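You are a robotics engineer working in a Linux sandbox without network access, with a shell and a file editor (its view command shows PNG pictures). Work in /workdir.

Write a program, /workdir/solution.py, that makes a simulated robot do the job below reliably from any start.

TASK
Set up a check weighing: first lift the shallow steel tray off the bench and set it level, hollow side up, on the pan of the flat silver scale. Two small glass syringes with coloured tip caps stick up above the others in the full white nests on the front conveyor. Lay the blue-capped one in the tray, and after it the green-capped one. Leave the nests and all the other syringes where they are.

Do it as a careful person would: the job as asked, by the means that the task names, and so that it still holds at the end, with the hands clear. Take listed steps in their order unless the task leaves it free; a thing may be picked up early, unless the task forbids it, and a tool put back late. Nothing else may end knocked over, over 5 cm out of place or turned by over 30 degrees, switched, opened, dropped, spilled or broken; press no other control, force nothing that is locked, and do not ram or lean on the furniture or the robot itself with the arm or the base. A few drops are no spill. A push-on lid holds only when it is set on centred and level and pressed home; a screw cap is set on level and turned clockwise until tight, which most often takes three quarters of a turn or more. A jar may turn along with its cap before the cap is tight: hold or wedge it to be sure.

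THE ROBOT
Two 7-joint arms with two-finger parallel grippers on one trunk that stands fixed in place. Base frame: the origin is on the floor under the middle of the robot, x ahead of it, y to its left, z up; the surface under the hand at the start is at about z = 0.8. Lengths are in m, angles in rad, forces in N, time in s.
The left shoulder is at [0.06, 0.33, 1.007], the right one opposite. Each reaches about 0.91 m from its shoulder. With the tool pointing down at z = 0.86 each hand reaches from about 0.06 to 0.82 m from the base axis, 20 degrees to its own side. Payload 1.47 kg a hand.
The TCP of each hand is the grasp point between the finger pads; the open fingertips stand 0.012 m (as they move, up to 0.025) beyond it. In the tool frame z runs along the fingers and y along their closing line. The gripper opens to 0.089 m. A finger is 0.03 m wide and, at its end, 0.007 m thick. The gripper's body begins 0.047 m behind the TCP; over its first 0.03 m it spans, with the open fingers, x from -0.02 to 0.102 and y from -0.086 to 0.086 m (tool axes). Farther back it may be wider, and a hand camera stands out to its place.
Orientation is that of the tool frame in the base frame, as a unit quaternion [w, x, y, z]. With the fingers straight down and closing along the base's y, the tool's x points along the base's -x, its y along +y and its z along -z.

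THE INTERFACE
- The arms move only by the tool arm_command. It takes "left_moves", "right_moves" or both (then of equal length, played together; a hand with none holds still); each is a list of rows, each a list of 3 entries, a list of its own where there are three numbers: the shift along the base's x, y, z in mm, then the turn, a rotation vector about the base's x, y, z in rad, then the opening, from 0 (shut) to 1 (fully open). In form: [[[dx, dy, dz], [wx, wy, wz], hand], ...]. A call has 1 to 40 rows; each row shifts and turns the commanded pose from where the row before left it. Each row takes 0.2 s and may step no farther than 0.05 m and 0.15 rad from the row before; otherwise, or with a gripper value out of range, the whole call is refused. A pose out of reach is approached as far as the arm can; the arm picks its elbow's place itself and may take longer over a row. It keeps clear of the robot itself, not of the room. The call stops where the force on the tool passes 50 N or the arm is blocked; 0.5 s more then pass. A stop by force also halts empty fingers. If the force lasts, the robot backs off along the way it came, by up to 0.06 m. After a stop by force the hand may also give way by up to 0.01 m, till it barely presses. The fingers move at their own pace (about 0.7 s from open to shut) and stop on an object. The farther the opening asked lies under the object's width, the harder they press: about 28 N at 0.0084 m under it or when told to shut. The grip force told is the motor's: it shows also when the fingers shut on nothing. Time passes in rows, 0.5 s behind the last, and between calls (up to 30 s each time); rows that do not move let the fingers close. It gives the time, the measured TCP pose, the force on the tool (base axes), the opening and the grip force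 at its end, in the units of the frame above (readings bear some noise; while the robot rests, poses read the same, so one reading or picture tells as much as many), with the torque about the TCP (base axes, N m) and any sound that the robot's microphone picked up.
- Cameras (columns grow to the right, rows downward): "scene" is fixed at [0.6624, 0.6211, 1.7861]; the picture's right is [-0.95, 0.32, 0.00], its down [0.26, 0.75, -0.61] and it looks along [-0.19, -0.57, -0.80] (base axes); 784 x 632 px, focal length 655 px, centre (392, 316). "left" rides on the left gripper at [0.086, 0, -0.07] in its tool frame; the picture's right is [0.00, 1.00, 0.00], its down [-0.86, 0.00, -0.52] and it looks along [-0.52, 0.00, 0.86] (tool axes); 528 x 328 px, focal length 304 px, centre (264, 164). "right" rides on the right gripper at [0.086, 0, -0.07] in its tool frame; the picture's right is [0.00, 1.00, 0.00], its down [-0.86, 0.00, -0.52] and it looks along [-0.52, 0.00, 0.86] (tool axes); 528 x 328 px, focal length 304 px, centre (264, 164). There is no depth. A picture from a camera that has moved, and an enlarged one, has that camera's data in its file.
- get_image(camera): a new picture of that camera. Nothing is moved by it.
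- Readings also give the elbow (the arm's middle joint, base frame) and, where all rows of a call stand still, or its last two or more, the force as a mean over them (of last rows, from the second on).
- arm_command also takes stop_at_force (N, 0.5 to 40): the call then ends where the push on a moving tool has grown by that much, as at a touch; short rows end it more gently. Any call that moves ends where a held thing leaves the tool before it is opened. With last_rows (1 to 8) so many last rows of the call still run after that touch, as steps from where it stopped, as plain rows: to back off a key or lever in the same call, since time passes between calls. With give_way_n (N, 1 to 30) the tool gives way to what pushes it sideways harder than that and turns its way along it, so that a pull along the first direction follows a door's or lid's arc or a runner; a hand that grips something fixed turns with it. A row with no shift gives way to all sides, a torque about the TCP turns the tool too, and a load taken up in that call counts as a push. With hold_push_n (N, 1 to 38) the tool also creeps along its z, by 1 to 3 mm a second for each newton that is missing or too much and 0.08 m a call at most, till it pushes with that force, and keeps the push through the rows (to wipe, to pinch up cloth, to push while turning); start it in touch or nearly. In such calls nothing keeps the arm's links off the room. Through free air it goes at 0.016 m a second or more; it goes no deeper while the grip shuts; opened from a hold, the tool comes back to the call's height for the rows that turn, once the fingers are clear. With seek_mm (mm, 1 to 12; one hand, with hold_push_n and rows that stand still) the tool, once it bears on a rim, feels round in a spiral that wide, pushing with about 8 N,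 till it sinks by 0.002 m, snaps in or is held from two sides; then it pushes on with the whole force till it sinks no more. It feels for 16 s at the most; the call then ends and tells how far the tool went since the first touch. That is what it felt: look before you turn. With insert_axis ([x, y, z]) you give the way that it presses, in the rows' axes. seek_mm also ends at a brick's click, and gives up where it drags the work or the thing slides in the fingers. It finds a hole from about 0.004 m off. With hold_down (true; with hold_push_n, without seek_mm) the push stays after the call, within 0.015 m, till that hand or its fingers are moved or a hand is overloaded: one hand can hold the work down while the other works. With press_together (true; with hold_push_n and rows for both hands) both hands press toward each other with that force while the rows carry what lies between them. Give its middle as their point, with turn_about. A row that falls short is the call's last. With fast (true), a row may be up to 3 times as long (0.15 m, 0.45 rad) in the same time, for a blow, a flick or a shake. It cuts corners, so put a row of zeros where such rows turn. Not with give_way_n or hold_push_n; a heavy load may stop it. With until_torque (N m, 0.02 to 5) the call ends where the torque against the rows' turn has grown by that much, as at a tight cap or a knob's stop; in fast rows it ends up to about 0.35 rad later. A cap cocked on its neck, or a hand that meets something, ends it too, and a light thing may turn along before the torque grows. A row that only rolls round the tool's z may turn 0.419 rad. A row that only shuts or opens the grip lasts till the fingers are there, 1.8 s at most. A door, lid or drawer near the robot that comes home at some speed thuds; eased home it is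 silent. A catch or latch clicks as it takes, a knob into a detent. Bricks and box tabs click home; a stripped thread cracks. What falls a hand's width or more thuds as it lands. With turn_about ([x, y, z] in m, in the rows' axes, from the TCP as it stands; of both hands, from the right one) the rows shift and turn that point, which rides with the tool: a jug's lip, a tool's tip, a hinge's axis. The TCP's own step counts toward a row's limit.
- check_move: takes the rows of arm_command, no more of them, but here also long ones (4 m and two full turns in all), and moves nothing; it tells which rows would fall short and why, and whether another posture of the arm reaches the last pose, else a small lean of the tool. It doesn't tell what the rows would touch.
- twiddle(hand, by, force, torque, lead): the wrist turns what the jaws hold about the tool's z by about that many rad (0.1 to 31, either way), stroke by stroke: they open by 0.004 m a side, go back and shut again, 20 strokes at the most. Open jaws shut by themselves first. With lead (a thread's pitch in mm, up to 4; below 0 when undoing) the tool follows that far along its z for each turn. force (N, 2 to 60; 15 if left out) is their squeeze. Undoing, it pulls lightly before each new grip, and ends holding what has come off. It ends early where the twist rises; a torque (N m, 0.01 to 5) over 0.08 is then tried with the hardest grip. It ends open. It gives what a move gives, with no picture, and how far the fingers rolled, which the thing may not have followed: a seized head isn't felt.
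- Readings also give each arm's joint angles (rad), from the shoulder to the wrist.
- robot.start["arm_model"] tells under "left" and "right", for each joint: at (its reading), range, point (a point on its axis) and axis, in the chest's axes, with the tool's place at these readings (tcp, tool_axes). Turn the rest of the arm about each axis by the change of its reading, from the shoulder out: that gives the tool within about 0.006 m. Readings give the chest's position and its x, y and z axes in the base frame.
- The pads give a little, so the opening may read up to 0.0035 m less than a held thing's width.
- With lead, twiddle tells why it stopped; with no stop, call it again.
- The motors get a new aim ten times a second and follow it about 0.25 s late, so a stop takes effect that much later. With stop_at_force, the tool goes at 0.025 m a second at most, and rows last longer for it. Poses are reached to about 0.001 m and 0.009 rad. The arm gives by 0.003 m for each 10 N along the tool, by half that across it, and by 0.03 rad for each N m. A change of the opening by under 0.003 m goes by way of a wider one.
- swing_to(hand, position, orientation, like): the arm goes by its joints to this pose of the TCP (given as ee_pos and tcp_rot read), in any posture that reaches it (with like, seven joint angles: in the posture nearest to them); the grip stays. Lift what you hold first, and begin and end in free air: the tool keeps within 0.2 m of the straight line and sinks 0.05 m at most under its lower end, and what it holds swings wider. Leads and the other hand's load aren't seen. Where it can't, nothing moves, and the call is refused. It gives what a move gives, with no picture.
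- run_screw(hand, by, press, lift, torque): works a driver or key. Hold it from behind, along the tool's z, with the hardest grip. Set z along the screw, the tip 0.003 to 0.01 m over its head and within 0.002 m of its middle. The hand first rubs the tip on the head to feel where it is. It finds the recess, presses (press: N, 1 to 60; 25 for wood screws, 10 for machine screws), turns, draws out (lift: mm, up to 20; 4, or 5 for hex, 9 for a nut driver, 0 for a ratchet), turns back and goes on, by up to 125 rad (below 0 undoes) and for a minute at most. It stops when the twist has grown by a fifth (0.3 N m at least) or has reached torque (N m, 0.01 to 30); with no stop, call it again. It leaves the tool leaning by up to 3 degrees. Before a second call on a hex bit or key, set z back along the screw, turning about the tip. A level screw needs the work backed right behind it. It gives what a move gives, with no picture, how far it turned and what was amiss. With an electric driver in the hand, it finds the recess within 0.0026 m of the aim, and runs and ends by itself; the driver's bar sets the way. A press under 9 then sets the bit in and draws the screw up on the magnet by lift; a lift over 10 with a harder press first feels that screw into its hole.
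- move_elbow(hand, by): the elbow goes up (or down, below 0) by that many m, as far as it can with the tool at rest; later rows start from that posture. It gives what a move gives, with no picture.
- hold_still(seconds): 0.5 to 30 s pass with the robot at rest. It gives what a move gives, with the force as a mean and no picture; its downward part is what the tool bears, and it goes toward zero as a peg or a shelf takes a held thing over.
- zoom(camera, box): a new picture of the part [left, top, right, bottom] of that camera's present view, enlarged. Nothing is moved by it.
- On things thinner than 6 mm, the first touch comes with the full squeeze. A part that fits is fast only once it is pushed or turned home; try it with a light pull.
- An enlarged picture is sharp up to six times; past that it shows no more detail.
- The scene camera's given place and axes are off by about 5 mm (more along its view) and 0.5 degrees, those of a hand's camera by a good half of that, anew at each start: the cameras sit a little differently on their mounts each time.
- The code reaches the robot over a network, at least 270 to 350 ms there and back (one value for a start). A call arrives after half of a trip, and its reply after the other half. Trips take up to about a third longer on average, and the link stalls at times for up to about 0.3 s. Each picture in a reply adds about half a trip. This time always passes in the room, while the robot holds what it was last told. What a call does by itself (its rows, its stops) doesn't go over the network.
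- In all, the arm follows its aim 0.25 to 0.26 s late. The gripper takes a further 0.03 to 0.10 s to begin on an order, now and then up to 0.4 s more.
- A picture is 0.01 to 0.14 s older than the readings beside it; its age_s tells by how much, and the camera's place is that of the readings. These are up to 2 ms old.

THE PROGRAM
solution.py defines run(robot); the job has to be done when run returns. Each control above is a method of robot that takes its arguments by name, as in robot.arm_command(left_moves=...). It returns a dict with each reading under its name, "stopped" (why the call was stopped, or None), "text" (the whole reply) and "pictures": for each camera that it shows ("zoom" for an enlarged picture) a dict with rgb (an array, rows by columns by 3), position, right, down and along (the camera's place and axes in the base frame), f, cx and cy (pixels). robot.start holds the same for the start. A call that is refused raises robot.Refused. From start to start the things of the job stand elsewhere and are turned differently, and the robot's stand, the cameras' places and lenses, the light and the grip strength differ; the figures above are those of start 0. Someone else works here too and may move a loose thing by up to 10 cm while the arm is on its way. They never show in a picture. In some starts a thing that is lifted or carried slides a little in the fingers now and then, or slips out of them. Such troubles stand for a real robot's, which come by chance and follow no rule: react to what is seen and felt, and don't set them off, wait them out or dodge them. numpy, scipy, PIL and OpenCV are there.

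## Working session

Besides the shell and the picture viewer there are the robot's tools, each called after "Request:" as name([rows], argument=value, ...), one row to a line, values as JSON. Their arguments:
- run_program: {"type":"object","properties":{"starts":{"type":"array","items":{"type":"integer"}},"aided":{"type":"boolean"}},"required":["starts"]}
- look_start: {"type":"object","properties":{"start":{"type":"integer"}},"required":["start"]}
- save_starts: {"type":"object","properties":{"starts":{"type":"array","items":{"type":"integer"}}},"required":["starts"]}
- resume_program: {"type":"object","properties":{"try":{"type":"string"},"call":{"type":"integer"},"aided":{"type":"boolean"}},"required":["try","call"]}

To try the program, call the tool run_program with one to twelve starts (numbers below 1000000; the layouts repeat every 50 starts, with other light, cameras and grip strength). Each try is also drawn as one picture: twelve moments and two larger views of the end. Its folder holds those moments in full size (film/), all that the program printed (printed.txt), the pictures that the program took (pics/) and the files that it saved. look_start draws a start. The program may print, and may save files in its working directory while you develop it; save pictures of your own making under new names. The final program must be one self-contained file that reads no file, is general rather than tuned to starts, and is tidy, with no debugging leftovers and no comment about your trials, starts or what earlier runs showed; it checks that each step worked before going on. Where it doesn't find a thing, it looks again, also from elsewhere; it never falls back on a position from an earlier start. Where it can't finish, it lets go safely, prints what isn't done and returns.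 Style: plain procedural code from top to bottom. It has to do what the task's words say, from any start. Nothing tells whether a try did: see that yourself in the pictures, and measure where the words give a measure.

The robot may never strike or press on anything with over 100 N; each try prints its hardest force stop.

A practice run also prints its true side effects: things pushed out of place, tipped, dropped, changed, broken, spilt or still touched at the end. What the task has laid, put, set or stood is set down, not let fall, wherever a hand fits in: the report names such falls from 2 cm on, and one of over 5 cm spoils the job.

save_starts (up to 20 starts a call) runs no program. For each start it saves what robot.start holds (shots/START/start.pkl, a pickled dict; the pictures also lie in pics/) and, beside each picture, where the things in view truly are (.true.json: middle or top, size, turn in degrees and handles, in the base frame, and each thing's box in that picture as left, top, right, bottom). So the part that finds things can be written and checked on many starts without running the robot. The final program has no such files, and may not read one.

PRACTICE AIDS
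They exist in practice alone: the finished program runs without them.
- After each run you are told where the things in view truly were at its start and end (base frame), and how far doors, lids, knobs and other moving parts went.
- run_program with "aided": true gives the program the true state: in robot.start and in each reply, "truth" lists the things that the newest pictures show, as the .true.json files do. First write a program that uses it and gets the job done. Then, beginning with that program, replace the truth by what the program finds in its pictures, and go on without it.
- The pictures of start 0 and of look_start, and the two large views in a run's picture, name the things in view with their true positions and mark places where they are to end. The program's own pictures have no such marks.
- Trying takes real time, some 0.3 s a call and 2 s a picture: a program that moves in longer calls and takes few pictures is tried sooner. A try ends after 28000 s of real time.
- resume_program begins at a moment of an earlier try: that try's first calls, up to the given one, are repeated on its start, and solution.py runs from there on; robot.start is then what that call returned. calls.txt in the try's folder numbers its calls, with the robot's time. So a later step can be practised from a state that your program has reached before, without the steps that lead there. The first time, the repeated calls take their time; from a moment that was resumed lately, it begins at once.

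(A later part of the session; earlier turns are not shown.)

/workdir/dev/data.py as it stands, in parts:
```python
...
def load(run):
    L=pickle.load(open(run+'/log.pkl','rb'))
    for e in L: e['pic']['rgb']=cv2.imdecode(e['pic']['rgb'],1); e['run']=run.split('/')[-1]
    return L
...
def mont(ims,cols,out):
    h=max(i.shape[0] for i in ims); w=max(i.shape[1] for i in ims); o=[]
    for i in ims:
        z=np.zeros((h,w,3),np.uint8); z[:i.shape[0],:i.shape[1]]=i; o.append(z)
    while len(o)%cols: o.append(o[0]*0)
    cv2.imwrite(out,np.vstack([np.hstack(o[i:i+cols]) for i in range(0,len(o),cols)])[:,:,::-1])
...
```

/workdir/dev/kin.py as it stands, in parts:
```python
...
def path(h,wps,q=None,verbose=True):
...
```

View /tmp/a.png

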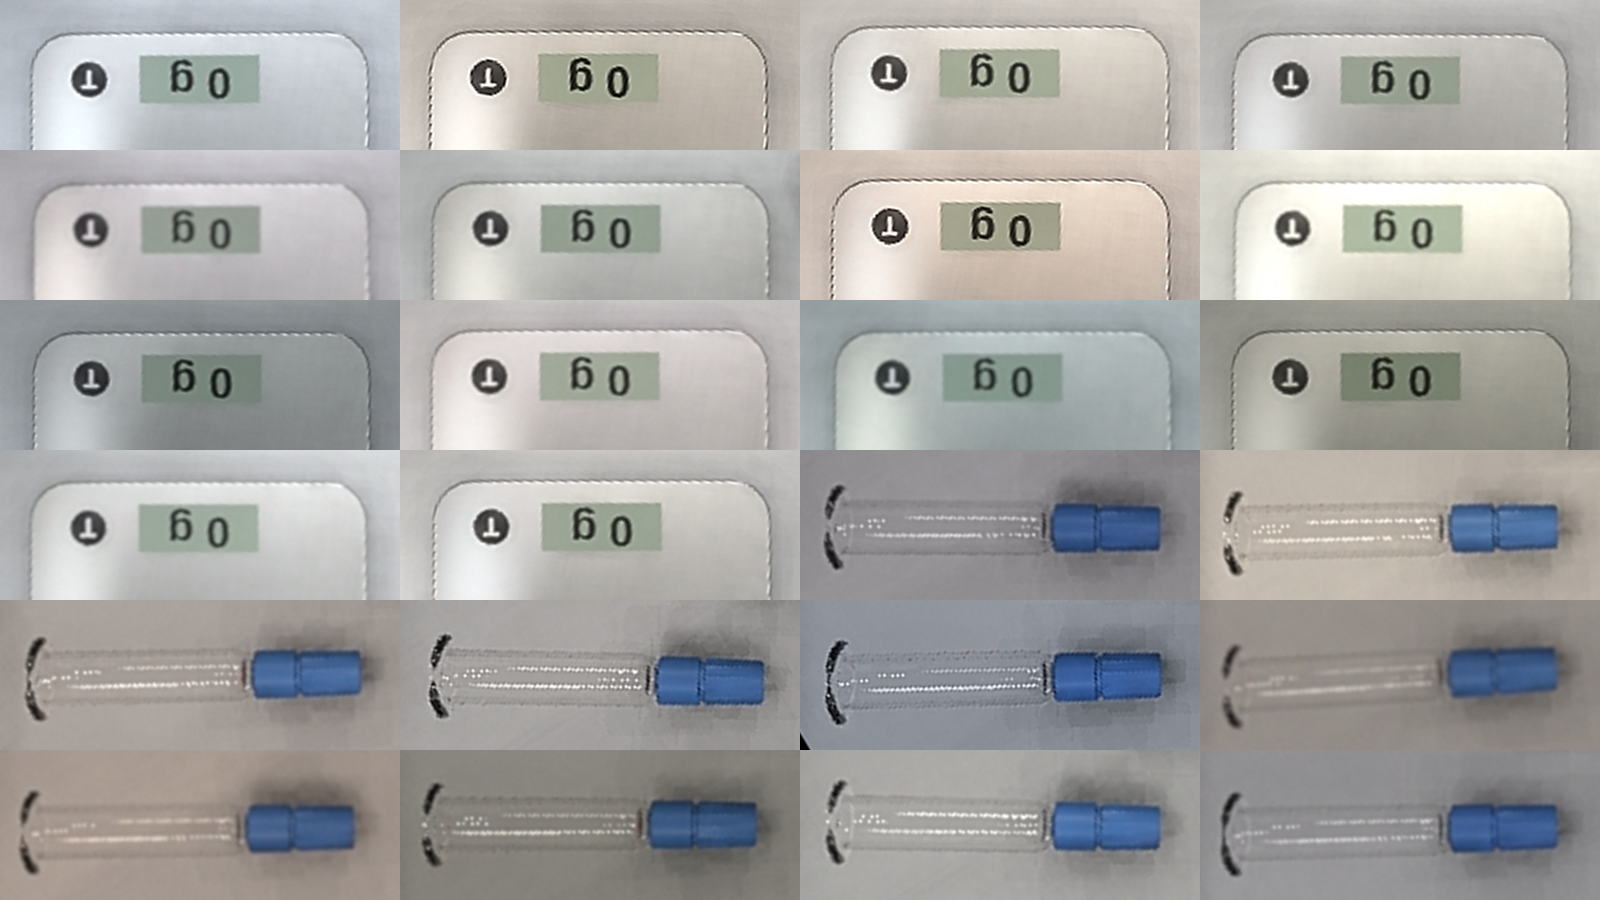

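```bash
cd /workdir; ls; ls dev runs; cat dev/aided.py; cat dev/spy.py
```

```text
dev
pics
runs
shots
solution.py
start0
dev:
aided.py
cal.py
cat.py
data.py
fing.py
kin.py
mont.py
spy.py
summ.py

runs:
003_start0
004_start0
005_start0
006_start0
006_start1
006_start2
006_start7
007_start11
007_start14
007_start15
007_start21
007_start28
007_start3
007_start32
007_start34
007_start4
007_start9
import numpy as np, cv2
from scipy.spatial.transform import Rotation as Rot
DOWN=np.diag([-1.,1,-1])
def Rz(a): return Rot.from_euler('z',a,degrees=True).as_matrix()
def Ry(a): return Rot.from_euler('y',a,degrees=True).as_matrix()
def proj(c,p):
    d=np.asarray(p)-c['position']; z=d@c['along']
    return np.array([c['cx']+c['f']*(d@c['right'])/z,c['cy']+c['f']*(d@c['down'])/z])
def pose(r,h):
    q=r[h+'_tcp_rot']; return np.array(r[h+'_ee_pos']),Rot.from_quat([q[1],q[2],q[3],q[0]]).as_matrix()
CMD={}
CAM=np.array([0.086,0,-0.07])
def move(robot,h,p,R,g,step=0.04,turn=0.12,**k):
    p=np.array(p,float)
    p0,R0=CMD[h]; d=np.array(p)-p0; w=Rot.from_matrix(R@R0.T).as_rotvec()
    n=int(max(np.linalg.norm(d)/step,np.linalg.norm(w)/turn))+1
    r=robot.arm_command(**{h+'_moves':[[list(d*1000/n),list(w/n),g]]*n},**k)
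    pm,Rm=pose(r,h); e=np.linalg.norm(pm-p); a=np.linalg.norm(Rot.from_matrix(R@Rm.T).as_rotvec())
    CMD[h]=pose(r,h) if r['stopped'] or e>0.004 or a>0.03 else (np.array(p),R)
    return r
def swing(robot,h,p,R,like):
    q=Rot.from_matrix(R).as_quat()
    try:
        r=robot.swing_to(hand=h,position=[float(x) for x in p],orientation=[q[3],q[0],q[1],q[2]],like=like)
        CMD[h]=(np.array(p),R)
    except robot.Refused: move(robot,h,p,R,1)
def truth(robot,name,cam='scene'):
    r=robot.get_image(camera=cam)
    for t in r['truth']:
        if t['name']==name: return t
def zoomat(robot,cam,p,s):
    c=robot.get_image(camera=cam)['pictures'][cam]; H,W=c['rgb'].shape[:2]
    u,v=proj(c,p)
    try: robot.zoom(camera=cam,box=[int(max(u-s,0)),int(max(v-s,0)),int(min(u+s,W)),int(min(v+s,H))])
    except robot.Refused as e: print(e)
def above(robot,h,xy,hgt,psi=0,tilt=20,g=1):
    R=Rz(psi)@Ry(tilt)@DOWN
    al=R@np.array([-0.52,0,0.86]); cam=np.array([xy[0],xy[1],0.82])+al/al[2]*hgt
    return move(robot,h,cam-R@CAM,R,g)
def run(robot):
    r=robot.start
    for h in('left','right'): CMD[h]=pose(r,h)
    PARK={'left':[0.40,0.36,1.12],'right':[0.40,-0.45,1.12]}
    pan=truth(robot,'check scale pan')['top']
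    above(robot,'right',pan,0.33,-10); truth(robot,'check scale pan','right')
    move(robot,'right',PARK['right'],Rz(-25)@DOWN,1)
    above(robot,'left',[0.39,0.17],0.42,10); t=truth(robot,'steel tray','left')
    for i in range(6):
        psi=(t['yaw'])%180
        R=Rz(psi)@DOWN; side=1 if R[1,1]>0 else -1
        c=np.array(t['centre']); gp=c+side*0.053*R[:,1]
        ok=True
        for z,k in ((0.97,{}),(0.86,{}),(0.8305,dict(step=0.005,stop_at_force=3))):
            r=move(robot,'left',[gp[0],gp[1],z],R,0.4,**k)
            t2=truth(robot,'steel tray','left')
            if not np.allclose(t2['centre'],t['centre'],atol=0.004): ok=False; t=t2; print('MOVED');break
        if not ok:
            move(robot,'left',[gp[0],gp[1],0.97],R,0.4); t=truth(robot,'steel tray','left'); continue
        move(robot,'left',[gp[0],gp[1],0.8305],R,0)
        robot.hold_still(seconds=1)
        truth(robot,'steel tray','left')
        r=move(robot,'left',[gp[0],gp[1],0.87],R,0,step=0.01)
        if not r['stopped']:
            r=robot.hold_still(seconds=1); print(r['left_wrist_force'],r['left_torque'])
            truth(robot,'steel tray','left')
            R=Rz(90)@DOWN; gp=np.array(pan)+side*0.053*R[:,1]
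            r=move(robot,'left',[gp[0],gp[1],0.87],R,0,step=0.02,turn=0.08)
        if not r['stopped']:
            truth(robot,'steel tray','left'); zoomat(robot,'scene',pan,90)
            r=move(robot,'left',[gp[0],gp[1],0.835],R,0,step=0.003,stop_at_force=3)
            truth(robot,'steel tray','left')
            if 'left the tool' not in (r['stopped'] or ''): break
        print('SLIP')
        truth(robot,'steel tray','left')
        p,R=CMD['left']; move(robot,'left',p+[0,0,0.12],R,0.4); t=truth(robot,'steel tray','left')
    p=CMD['left'][0]
    move(robot,'left',p,R,0.3)
    move(robot,'left',p+[0,0,0.08],R,0.3,step=0.02)
    above(robot,'left',pan,0.28,45,15); t=truth(robot,'steel tray','left')
    move(robot,'left',PARK['left'],Rz(25)@DOWN,1)
    t=truth(robot,'steel tray')
    th=35; d=0.011
    for name,h,sg in(('blue capped syringe','right',-1),('green capped syringe','left',1)):
        s=truth(robot,name) or [x for x in robot.start['truth'] if x['name']==name][0]; c=np.array(s['centre'])
        swing(robot,h,[0.55,sg*0.22,1.12],Rz(sg*10)@Ry(-10)@DOWN,[0.3,0.0,0.0,1.7,0.0,1.1,-2.7])
        truth(robot,name,h)
        az=np.degrees(np.arctan2(c[1]-sg*0.33,c[0]-0.06))
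        Z=Rz(az+sg*25)
        G=Z@Ry(-th)@DOWN
        C=np.array([-0.015,0,0.025])
        for i in range(3):
            gp=np.array([c[0],c[1],0.953])+Z@[d,0,0]-G@C
            ok=True
            for off in ([-0.06,0,0.06],[-0.035,0,0.01],[0,0,0]):
                move(robot,h,gp+Z@off,G,0.4,step=0.02)
                s=truth(robot,name,h)
                if s and not np.allclose(s['centre'],c,atol=0.003): ok=False; c=np.array(s['centre']); print('MOVED'); break
                if off[0]: zoomat(robot,h,c,75)
            if ok: break
        move(robot,h,gp,G,0.18)
        move(robot,h,gp,G,0.0)
        truth(robot,name,h)
        r=move(robot,h,gp+[0,0,0.02],G,0,step=0.01)
        truth(robot,name,h)
        P=Rz(sg*90)@Ry(82-th)@DOWN
        tc=np.array(t['centre'])
        tp=np.array([tc[0]+sg*0.015,tc[1]+sg*0.035,0.82])-P@C
        for p,R in (([0.52,(tp[1]+c[1])/2,0.97],Rz(sg*45)@DOWN),(tp+[0,0,0.04],P)):
            if not r['stopped']: r=move(robot,h,p,R,0,step=0.025); truth(robot,name,h)
        if not r['stopped']:
            r=move(robot,h,tp-[0,0,0.005],P,0,step=0.003,stop_at_force=2.5)
            truth(robot,name,h)
        if 'left the tool' in (r['stopped'] or ''):
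            print('SLIP',name); truth(robot,name,h); truth(robot,name); truth(robot,name,h)
        p,P=CMD[h]
        move(robot,h,p+[0,0,0.001],P,0.25)
        move(robot,h,p+[0,0,0.06],P,0.25,step=0.015)
        truth(robot,name,h)
        above(robot,h,p,0.24,sg*60,25); truth(robot,name,h); zoomat(robot,h,tc,110)
        move(robot,h,PARK[h],Rz(sg*25)@DOWN,1)
    truth(robot,name)


# ---- development wrapper (not part of the final program) ----
import pickle as _pk, sys as _sys, traceback as _tb
class _Spy:
    def __init__(s, robot):
        s.r=robot; s.start=robot.start; s.Refused=robot.Refused; s.log=[]; s.last=robot.start; s.n=0; s.h='left'; s.truth=robot.start.get('truth')
    def __getattr__(s, name):
        f=getattr(s.r,name)
        def call(**k):
            fr=_sys._getframe(1); st=[]
            while fr and fr.f_code.co_name not in('run','<module>'):
                st.append('%s:%d'%(fr.f_code.co_name,fr.f_lineno)); fr=fr.f_back
            try: r=f(**k)
            except s.r.Refused as e:
                print('  #',name,'REFUSED',e); raise
            s.n+=1
            if 'left_ee_pos' in r: s.last=r
            if r.get('pictures'):
                s.truth=r.get('truth')
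                T={t['name']:t for t in (r.get('truth') or []) if t['name'] in('steel tray','check scale','blue capped syringe','green capped syringe')}
                for cam,p in r['pictures'].items():
                    q=dict(p); q['rgb']=cv2.imencode('.png',p['rgb'])[1]
                    s.log.append(dict(n=s.n,cam=k.get('camera'),zoom=cam=='zoom',pic=q,truth=T,stack=st,read={a:b for a,b in s.last.items() if a.startswith(('left_','right_'))}))
                print('  #%d %s %s %s'%(s.n,name,k.get('camera'),'<'.join(st[1:3])),' | '.join('%s %s %s %s'%(n[:5],t['centre'],t['yaw'],t['tilt']) for n,t in T.items() if n!='check scale' or t['yaw']!=-90))
            elif 'left_ee_pos' in r:
                h=k.get('hand') or ('left' if 'left_moves' in k else 'right' if 'right_moves' in k else s.h); s.h=h
                ex=[l[:150] for l in r['text'].split('\n') if not l.startswith(('left_','right_','time_s','chest','left joints','right joints'))]
                print('  #%d %.1fs %s %s %s'%(s.n,r['time_s'],name[:5],h[0],'<'.join(st[1:3])),r[h+'_ee_pos'],'F',r[h+'_wrist_force'],'w',r[h+'_grip_width'],r[h+'_grasp_force'],'q',[round(x,1) for x in r[h+'_joint angles']],'el %.2f'%r[h+'_elbow'][2],*ex)
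            return r
        return call
_run=run
def run(robot):
    s=_Spy(robot)
    import builtins as _b
    f=open('log.txt','w'); said=[]
    def _p(*a,**k):
        _b.print(*a,file=f,**k); f.flush()
        if not str(a[0]).startswith(('  #','[')): said.append(' '.join(map(str,a))[:110])
    globals()['print']=_p
    try: _run(s)
    finally:
        _pk.dump(s.log,open('log.pkl','wb'))
        del globals()['print']
        print(' / '.join(said)[-500:])
```

```bash
cd /workdir; cat dev/data.py dev/fing.py dev/cal.py dev/kin.py dev/cat.py
```

```text
import pickle,glob,json,cv2,numpy as np
def load(run):
    L=pickle.load(open(run+'/log.pkl','rb'))
    for e in L: e['pic']['rgb']=cv2.imdecode(e['pic']['rgb'],1); e['run']=run.split('/')[-1]
    return L
def runs(pat='00[67]*'): return sorted(glob.glob('/workdir/runs/'+pat))
def start(s):
    d=pickle.load(open(f'/workdir/shots/{s}/start.pkl','rb')); T={}
    for c in ['scene','left','right']:
        for t in json.load(open(f'/workdir/shots/{s}/pics/000_{c}.true.json'))['things']: T.setdefault(t['name'],t)
    return d,T
def mont(ims,cols,out):
    h=max(i.shape[0] for i in ims); w=max(i.shape[1] for i in ims); o=[]
    for i in ims:
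        z=np.zeros((h,w,3),np.uint8); z[:i.shape[0],:i.shape[1]]=i; o.append(z)
    while len(o)%cols: o.append(o[0]*0)
    cv2.imwrite(out,np.vstack([np.hstack(o[i:i+cols]) for i in range(0,len(o),cols)])[:,:,::-1])
def proj(c,p):
    d=np.asarray(p)-c['position']; z=d@c['along']
    return np.stack([c['cx']-.5+c['f']*(d@c['right'])/z,c['cy']-.5+c['f']*(d@c['down'])/z],-1)
def calibrated(run):
    from fing import feats
    L=load(run)
    for h in('left','right'):
        E=[e for e in L if e['cam']==h and not e['zoom'] and e['read'][h+'_grip_width']>0.087]
        f,_,_=feats([e['pic']['rgb'] for e in E]); w=E[0]['read'][h+'_grip_width']
        za=304*w/(f[1,0]-f[0,0]); dz=0.1193-za
        d=np.array([-(f[:,0].mean()-264)*za/304,0.0195-(f[:,1].mean()-164)*(0.108-dz)/304,dz])
        for e in L:
            if e['cam']==h:
                p=e['pic']; p['position']=p['position']+d[0]*p['right']+d[1]*p['down']+d[2]*p['along']
    return L
from data import *
from scipy.spatial.transform import Rotation as Rot
def pose(r,h):
    q=r[h+'_tcp_rot']; return np.array(r[h+'_ee_pos']),Rot.from_quat([q[1],q[2],q[3],q[0]]).as_matrix()
def feats(rgbs):
    g=np.max([i.astype(np.float32).mean(2) for i in rgbs],0)
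    k=4
    G=cv2.resize(g,None,fx=k,fy=k,interpolation=cv2.INTER_LINEAR)
    H,W=G.shape
    dark=np.percentile(g[-60:],10); bright=np.median(g[190:290])
    m=(G<dark+0.4*(bright-dark)).astype(np.uint8); m[:H//2]=0
    m=cv2.morphologyEx(m,cv2.MORPH_OPEN,np.ones((9,9),np.uint8))
    n,lab,st,_=cv2.connectedComponentsWithStats(m)
    out=[]
    for sg in(-1,1):
        c=[i for i in range(1,n) if sg*(st[i,0]+st[i,2]/2-W/2)>0]
        i=max(c,key=lambda i:st[i,4]); x,y,w,h,_=st[i]
        out.append(((x+w if sg<0 else x)/k,y/k))
    return np.array(out),dark,bright
if __name__=='__main__':
    F=[]
    for r in runs():
        L=load(r)
        for h in('left','right'):
            E=[e for e in L if e['cam']==h and not e['zoom'] and e['read'][h+'_grip_width']>0.087]
            f,d,b=feats([e['pic']['rgb'] for e in E]); f1,_,_=feats([E[0]['pic']['rgb']])
            p,R=pose(E[0]['read'],h); c=E[0]['pic']
            print(r[-8:],h[0],f.ravel(),np.abs(f1-f).max(),int(d),int(b),E[0]['read'][h+'_grip_width'],np.round(R.T@(c['position']-p),4),np.round(R.T@c['along'],3))
            F.append(f.ravel())
    print(np.mean(F,0),np.std(F,0))
from fing import *
from scipy.optimize import least_squares
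def chroma(rgb,col):
    x=rgb.astype(np.float32); x=x/np.median(x.reshape(-1,3)[::7]/(x.reshape(-1,3)[::7].mean(1,keepdims=True)+1),0)+8
    R,G,B=x[...,0],x[...,1],x[...,2]
    if col=='blue': return np.where((B>1.12*G)&(G>0.95*R),(B-R)/B,0)
    return np.where(G>1.12*B,(G-R)/G,0)
def blob(pic,col,near):
    c=chroma(pic['rgb'],col); n,lab,st,ce=cv2.connectedComponentsWithStats((c>0.28).astype(np.uint8))
    k=[i for i in range(1,n) if st[i,4]>10]
    if not k: return None
    i=min(k,key=lambda i:np.linalg.norm(ce[i]-near))
    if np.linalg.norm(ce[i]-near)>60: return None
    y,x=np.nonzero(lab==i); ev=np.linalg.eigvalsh(np.cov(x,y))
    return ce[i],st[i,4],np.sqrt(12*ev),np.median(c[lab==i])
D=[]
for r in runs():
    L=load(r)
    for h,col in(('left','green'),('right','blue')):
        E=[e for e in L if e['cam']==h and not e['zoom'] and e['read'][h+'_grip_width']>0.087]
        f,_,_=feats([e['pic']['rgb'] for e in E]); w=E[0]['read'][h+'_grip_width']
        obs=[]
        for e in L:
            t=e['truth'].get(col+' capped syringe')
            if e['cam']!=h or not t or t['tilt']!=0 or t['centre'][2]!=0.948 or e['read'][h+'_ee_pos'][0]<0.6 or e['read'][h+'_grip_width']<0.02: continue
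            P=np.array(t['centre'])-[0,0,0.022]; b=blob(e['pic'],col,proj(e['pic'],P))
            if b is None: continue
            z=(P-e['pic']['position'])@e['pic']['along']
            obs.append((e['pic'],P,b[0]))
            if r.endswith('t1') : print(col,e['zoom'],np.round(z,3),np.round(b[2]*z/e['pic']['f'],4),b[1],b[3])
        D.append((r[-7:],h,f,w,obs))
def shift(f,w,par):
    zA,yB,zB=par[:3]
    za=304*w/(f[1,0]-f[0,0]); dz=zA-za
    return np.array([-(f[:,0].mean()-264)*za/304,yB-(f[:,1].mean()-164)*(zB-dz)/304,dz])
def res(par,cal=True):
    out=[]
    for _,h,f,w,obs in D:
        d=shift(f,w,[par[0],par[1],0.108])*cal
        for pic,P,uv in obs:
            q=dict(pic); q['position']=pic['position']+d[0]*pic['right']+d[1]*pic['down']+d[2]*pic['along']
            P=P+[0,0,par[2]]; z=(P-q['position'])@q['along']
            out.append((proj(q,P)-uv)*z/q['f']*1000)
    return np.array(out)
print('uncal',res([0.1193,0.0197,0],False).std(0),res([0.1193,0.0197,0],False).mean(0))
print('mean par',res([0.1193,0.0197,0]).std(0),res([0.1193,0.0197,0]).mean(0))
s=least_squares(lambda p:res(p).ravel(),[0.1193,0.0197,0],loss='soft_l1',x_scale=0.001); print(s.x,res(s.x).std(0),res(s.x).mean(0),np.abs(res(s.x)).max(0))
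print(np.std([shift(f,w,[0.1193,0.0197,0.108]) for _,h,f,w,o in D],0))
# triangulation
for name,h,f,w,obs in D[:12]:
    d=shift(f,w,[0.1193,0.0197,0.108]); A=np.zeros((3,3)); b=np.zeros(3)
    for pic,P,uv in obs:
        o=pic['position']+d[0]*pic['right']+d[1]*pic['down']+d[2]*pic['along']
        v=pic['along']+(uv[0]+.5-pic['cx'])/pic['f']*pic['right']+(uv[1]+.5-pic['cy'])/pic['f']*pic['down']; v/=np.linalg.norm(v)
        M=np.eye(3)-np.outer(v,v); A+=M; b+=M@o
    print(name,h,np.round((np.linalg.solve(A,b)-P)*1000,1))
import pickle,numpy as np
from scipy.spatial.transform import Rotation as Rot
d=pickle.load(open('/workdir/shots/0/start.pkl','rb')); M=d['arm_model']; CH=np.array([0,0,1.007])
DOWN=np.diag([-1.,1,-1])
def Rz(a): return Rot.from_euler('z',a,degrees=True).as_matrix()
def Ry(a): return Rot.from_euler('y',a,degrees=True).as_matrix()
def fk(h,q):
    m=M[h]; R=np.eye(3); t=np.zeros(3); pts=[];ax=[]
    for i in range(7):
        p=np.array(m['point'][i]); a=np.array(m['axis'][i]); a/=np.linalg.norm(a)
        pts.append(R@p+t+CH); ax.append(R@a)
        Q=Rot.from_rotvec(a*(q[i]-m['at'][i])).as_matrix()
        t=t+R@(p-Q@p); R=R@Q
    return R@np.array(m['tcp'])+t+CH,R@np.array(m['tool_axes']).T,pts,ax
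def ik(h,p,R,q,it=60):
    q=np.array(q,float); rg=np.array(M[h]['range'])
    for _ in range(it):
        p0,R0,pts,ax=fk(h,q)
        e=np.r_[p-p0,0.3*Rot.from_matrix(R@R0.T).as_rotvec()]
        if np.linalg.norm(e)<1e-4: break
        J=np.array([np.r_[np.cross(a,p0-c),0.3*a] for a,c in zip(ax,pts)]).T
        dq=J.T@np.linalg.solve(J@J.T+1e-4*np.eye(6),e); dq*=min(1,0.2/np.abs(dq).max())
        q=np.clip(q+dq,rg[:,0],rg[:,1])
    return q,np.linalg.norm(e)
def path(h,wps,q=None,verbose=True):
    q=np.array(M[h]['at']) if q is None else q
    p0,R0,_,_=fk(h,q)
    for p,R in wps:
        p=np.array(p); w=Rot.from_matrix(R@R0.T).as_rotvec(); n=int(max(np.linalg.norm(p-p0)/0.02,np.linalg.norm(w)/0.07))+1
        worst=0;mdq=0
        for i in range(1,n+1):
            q1,e=ik(h,p0+(p-p0)*i/n,Rot.from_rotvec(w*i/n).as_matrix()@R0,q); worst=max(worst,e); mdq=max(mdq,np.abs(q1-q).max()); q=q1
        p0,R0=p,R
        if verbose: print(h,np.round(p,3),np.round(q,2),'err %.3f dq %.2f'%(worst,mdq),'elbow',np.round(fk(h,q)[2][3],2),'wrist',np.round(fk(h,q)[2][4],2))
    return q
if __name__=='__main__':
    for h,S in [('right',(0.741,-0.159)),('right',(0.791,-0.259)),('left',(0.741,0.084)),('left',(0.791,0.184))]:
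      for th in (45,):
        G=Ry(-th)@DOWN
        path(h,[((S[0]-0.1,S[1],1.05),G),((S[0]-0.02,S[1],0.96),G),((0.5,S[1]/2,1.0),DOWN),((0.38,-0.15,0.83),Rz(0 if h=='right' else -30)@Ry(85-th)@DOWN)])
        print()
import sys,cv2,numpy as np
# usage: cat.py out cols files...
ims=[cv2.imread(f) for f in sys.argv[3:]]; cols=int(sys.argv[2])
h=max(i.shape[0] for i in ims); w=max(i.shape[1] for i in ims)
o=[]
for f,i in zip(sys.argv[3:],ims):
    z=np.zeros((h,w,3),np.uint8); z[:i.shape[0],:i.shape[1]]=i
    cv2.putText(z,f.split('/')[-1][:-4],(4,14),0,0.45,(0,0,255),1); o.append(z)
while len(o)%cols: o.append(np.zeros_like(o[0]))
cv2.imwrite(sys.argv[1],np.vstack([np.hstack(o[i:i+cols]) for i in range(0,len(o),cols)]))
```

```bash
cd /workdir; cat > /tmp/v.py <<'E'
import sys; sys.path.insert(0,'/workdir/dev')
from data import *
L=load('/workdir/runs/006_start1')
for e in L: print(e['n'],e['cam'],e['zoom'],e['stack'][1:3],np.round(e['pic']['position'],3),list(e['truth']))
mont([e['pic']['rgb'] for e in L if e['cam']!='scene' and not e['zoom']][:12],3,'/tmp/a.png')
print(L[1]['truth'])
print(L[1]['pic'].keys())
E
python3 /tmp/v.py; cat runs/006_start1/log.txt | cut -c1-200 | head -50
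```

```text
1 scene False [] [ 0.771 -0.849  1.468] ['steel tray', 'blue capped syringe', 'green capped syringe', 'check scale']
3 right False [] [ 0.313 -0.14   1.15 ] ['steel tray', 'blue capped syringe', 'green capped syringe', 'check scale']
6 left False [] [0.31  0.154 1.24 ] ['steel tray', 'blue capped syringe', 'green capped syringe', 'check scale']
8 left False [] [0.536 0.065 1.039] ['steel tray', 'blue capped syringe', 'green capped syringe']
10 left False [] [0.535 0.066 0.929] ['steel tray', 'blue capped syringe', 'green capped syringe']
12 left False [] [0.535 0.065 0.9  ] ['steel tray', 'blue capped syringe', 'green capped syringe']
15 left False [] [0.535 0.065 0.9  ] ['steel tray', 'blue capped syringe', 'green capped syringe']
18 left False [] [0.535 0.065 0.939] ['steel tray', 'blue capped syringe', 'green capped syringe']
20 left False [] [ 0.431 -0.237  0.939] ['steel tray', 'blue capped syringe', 'green capped syringe', 'check scale']
21 scene False [] [ 0.771 -0.849  1.468] ['steel tray', 'blue capped syringe', 'green capped syringe', 'check scale']
22 scene True [] [ 0.771 -0.849  1.468] ['steel tray', 'blue capped syringe', 'green capped syringe', 'check scale']
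24 left False [] [ 0.432 -0.237  0.918] ['steel tray', 'blue capped syringe', 'green capped syringe', 'check scale']
28 left False [] [ 0.321 -0.209  1.101] ['steel tray', 'blue capped syringe', 'green capped syringe', 'check scale']
30 scene False [] [ 0.771 -0.849  1.468] ['steel tray', 'blue capped syringe', 'green capped syringe']
31 scene False [] [ 0.771 -0.849  1.468] ['steel tray', 'blue capped syringe', 'green capped syringe']
33 right False [] [ 0.454 -0.204  1.174] ['steel tray', 'blue capped syringe', 'green capped syringe']
35 right False [] [ 0.562 -0.163  1.033] ['steel tray', 'blue capped syringe', 'green capped syringe']
36 right False [] [ 0.562 -0.163  1.033] ['steel tray', 'blue capped syringe', 'green capped syringe']
37 right True [] [ 0.562 -0.163  1.033] ['steel tray', 'blue capped syringe', 'green capped syringe']
39 right False [] [ 0.585 -0.169  0.981] ['steel tray', 'blue capped syringe', 'green capped syringe']
40 right False [] [ 0.585 -0.169  0.981] ['steel tray', 'blue capped syringe', 'green capped syringe']
41 right True [] [ 0.585 -0.169  0.981] ['steel tray', 'blue capped syringe', 'green capped syringe']
43 right False [] [ 0.618 -0.176  0.972] ['steel tray', 'blue capped syringe', 'green capped syringe']
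46 right False [] [ 0.618 -0.176  0.972] ['steel tray', 'blue capped syringe', 'green capped syringe']
48 right False [] [ 0.618 -0.177  0.993] ['steel tray', 'blue capped syringe', 'green capped syringe']
50 right False [] [ 0.458 -0.138  1.04 ] ['steel tray', 'blue capped syringe', 'green capped syringe', 'check scale']
52 right False [] [ 0.363 -0.185  0.998] ['steel tray', 'blue capped syringe', 'green capped syringe', 'check scale']
54 right False [] [ 0.363 -0.185  0.96 ] ['steel tray', 'blue capped syringe', 'green capped syringe', 'check scale']
57 right False [] [ 0.364 -0.186  1.02 ] ['steel tray', 'blue capped syringe', 'green capped syringe', 'check scale']
59 right False [] [ 0.349 -0.171  1.06 ] ['steel tray', 'blue capped syringe', 'green capped syringe', 'check scale']
60 right False [] [ 0.349 -0.172  1.06 ] ['steel tray', 'blue capped syringe', 'green capped syringe', 'check scale']
61 right True [] [ 0.349 -0.172  1.06 ] ['steel tray', 'blue capped syringe', 'green capped syringe', 'check scale']
63 scene False [] [ 0.771 -0.849  1.468] ['steel tray', 'blue capped syringe', 'green capped syringe', 'check scale']
65 left False [] [0.454 0.204 1.174] ['steel tray', 'blue capped syringe', 'green capped syringe']
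67 left False [] [0.557 0.104 1.033] ['steel tray', 'blue capped syringe', 'green capped syringe']
68 left False [] [0.557 0.104 1.033] ['steel tray', 'blue capped syringe', 'green capped syringe']
69 left True [] [0.557 0.104 1.033] ['steel tray', 'blue capped syringe', 'green capped syringe']
71 left False [] [0.581 0.109 0.982] ['steel tray', 'blue capped syringe', 'green capped syringe']
72 left False [] [0.581 0.109 0.982] ['steel tray', 'blue capped syringe', 'green capped syringe']
73 left True [] [0.581 0.109 0.982] ['steel tray', 'blue capped syringe', 'green capped syringe']
75 left False [] [0.614 0.113 0.972] ['steel tray', 'blue capped syringe', 'green capped syringe']
78 left False [] [0.614 0.113 0.972] ['steel tray', 'blue capped syringe', 'green capped syringe']
80 left False [] [0.615 0.113 0.992] ['steel tray', 'blue capped syringe', 'green capped syringe']
82 left False [] [ 0.457 -0.048  1.04 ] ['steel tray', 'blue capped syringe', 'green capped syringe']
84 left False [] [ 0.393 -0.115  1.   ] ['steel tray', 'blue capped syringe', 'green capped syringe', 'check scale']
86 left False [] [ 0.392 -0.116  0.961] ['steel tray', 'blue capped syringe', 'green capped syringe', 'check scale']
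89 left False [] [ 0.391 -0.115  1.021] ['steel tray', 'blue capped syringe', 'green capped syringe', 'check scale']
91 left False [] [ 0.379 -0.132  1.062] ['steel tray', 'blue capped syringe', 'green capped syringe', 'check scale']
92 left False [] [ 0.379 -0.132  1.062] ['steel tray', 'blue capped syringe', 'green capped syringe', 'check scale']
93 left True [] [ 0.379 -0.132  1.062] ['steel tray', 'blue capped syringe', 'green capped syringe', 'check scale']
95 scene False [] [ 0.771 -0.849  1.468] ['steel tray', 'blue capped syringe', 'green capped syringe', 'check scale']
{'steel tray': {'name': 'steel tray', 'centre': [0.462, 0.136, 0.809], 'size': [0.17, 0.11, 0.018], 'yaw': 105.0, 'tilt': 0, 'foot_top_z': [0.8, 0.818]}, 'blue capped syringe': {'name': 'blue capped syringe', 'centre': [0.741, -0.209, 0.948], 'size': [0.017, 0.017, 0.064], 'yaw': -90.0, 'tilt': 0, 'foot_top_z': [0.916, 0.98]}, 'green capped syringe': {'name': 'green capped syringe', 'centre': [0.741, 0.134, 0.948], 'size': [0.017, 0.017, 0.064], 'yaw': -90.0, 'tilt': 0, 'foot_top_z': [0.916, 0.98]}, 'check scale': {'name': 'check scale', 'centre': [0.36, -0.15, 0.809], 'size': [0.17, 0.22, 0.018], 'yaw': -90.0, 'tilt': 0, 'foot_top_z': [0.8, 0.818]}}
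dict_keys(['position', 'right', 'down', 'along', 'f', 'cx', 'cy', 'age_s', 'rgb'])cat: runs/006_start1/log.txt: No such file or directory
```

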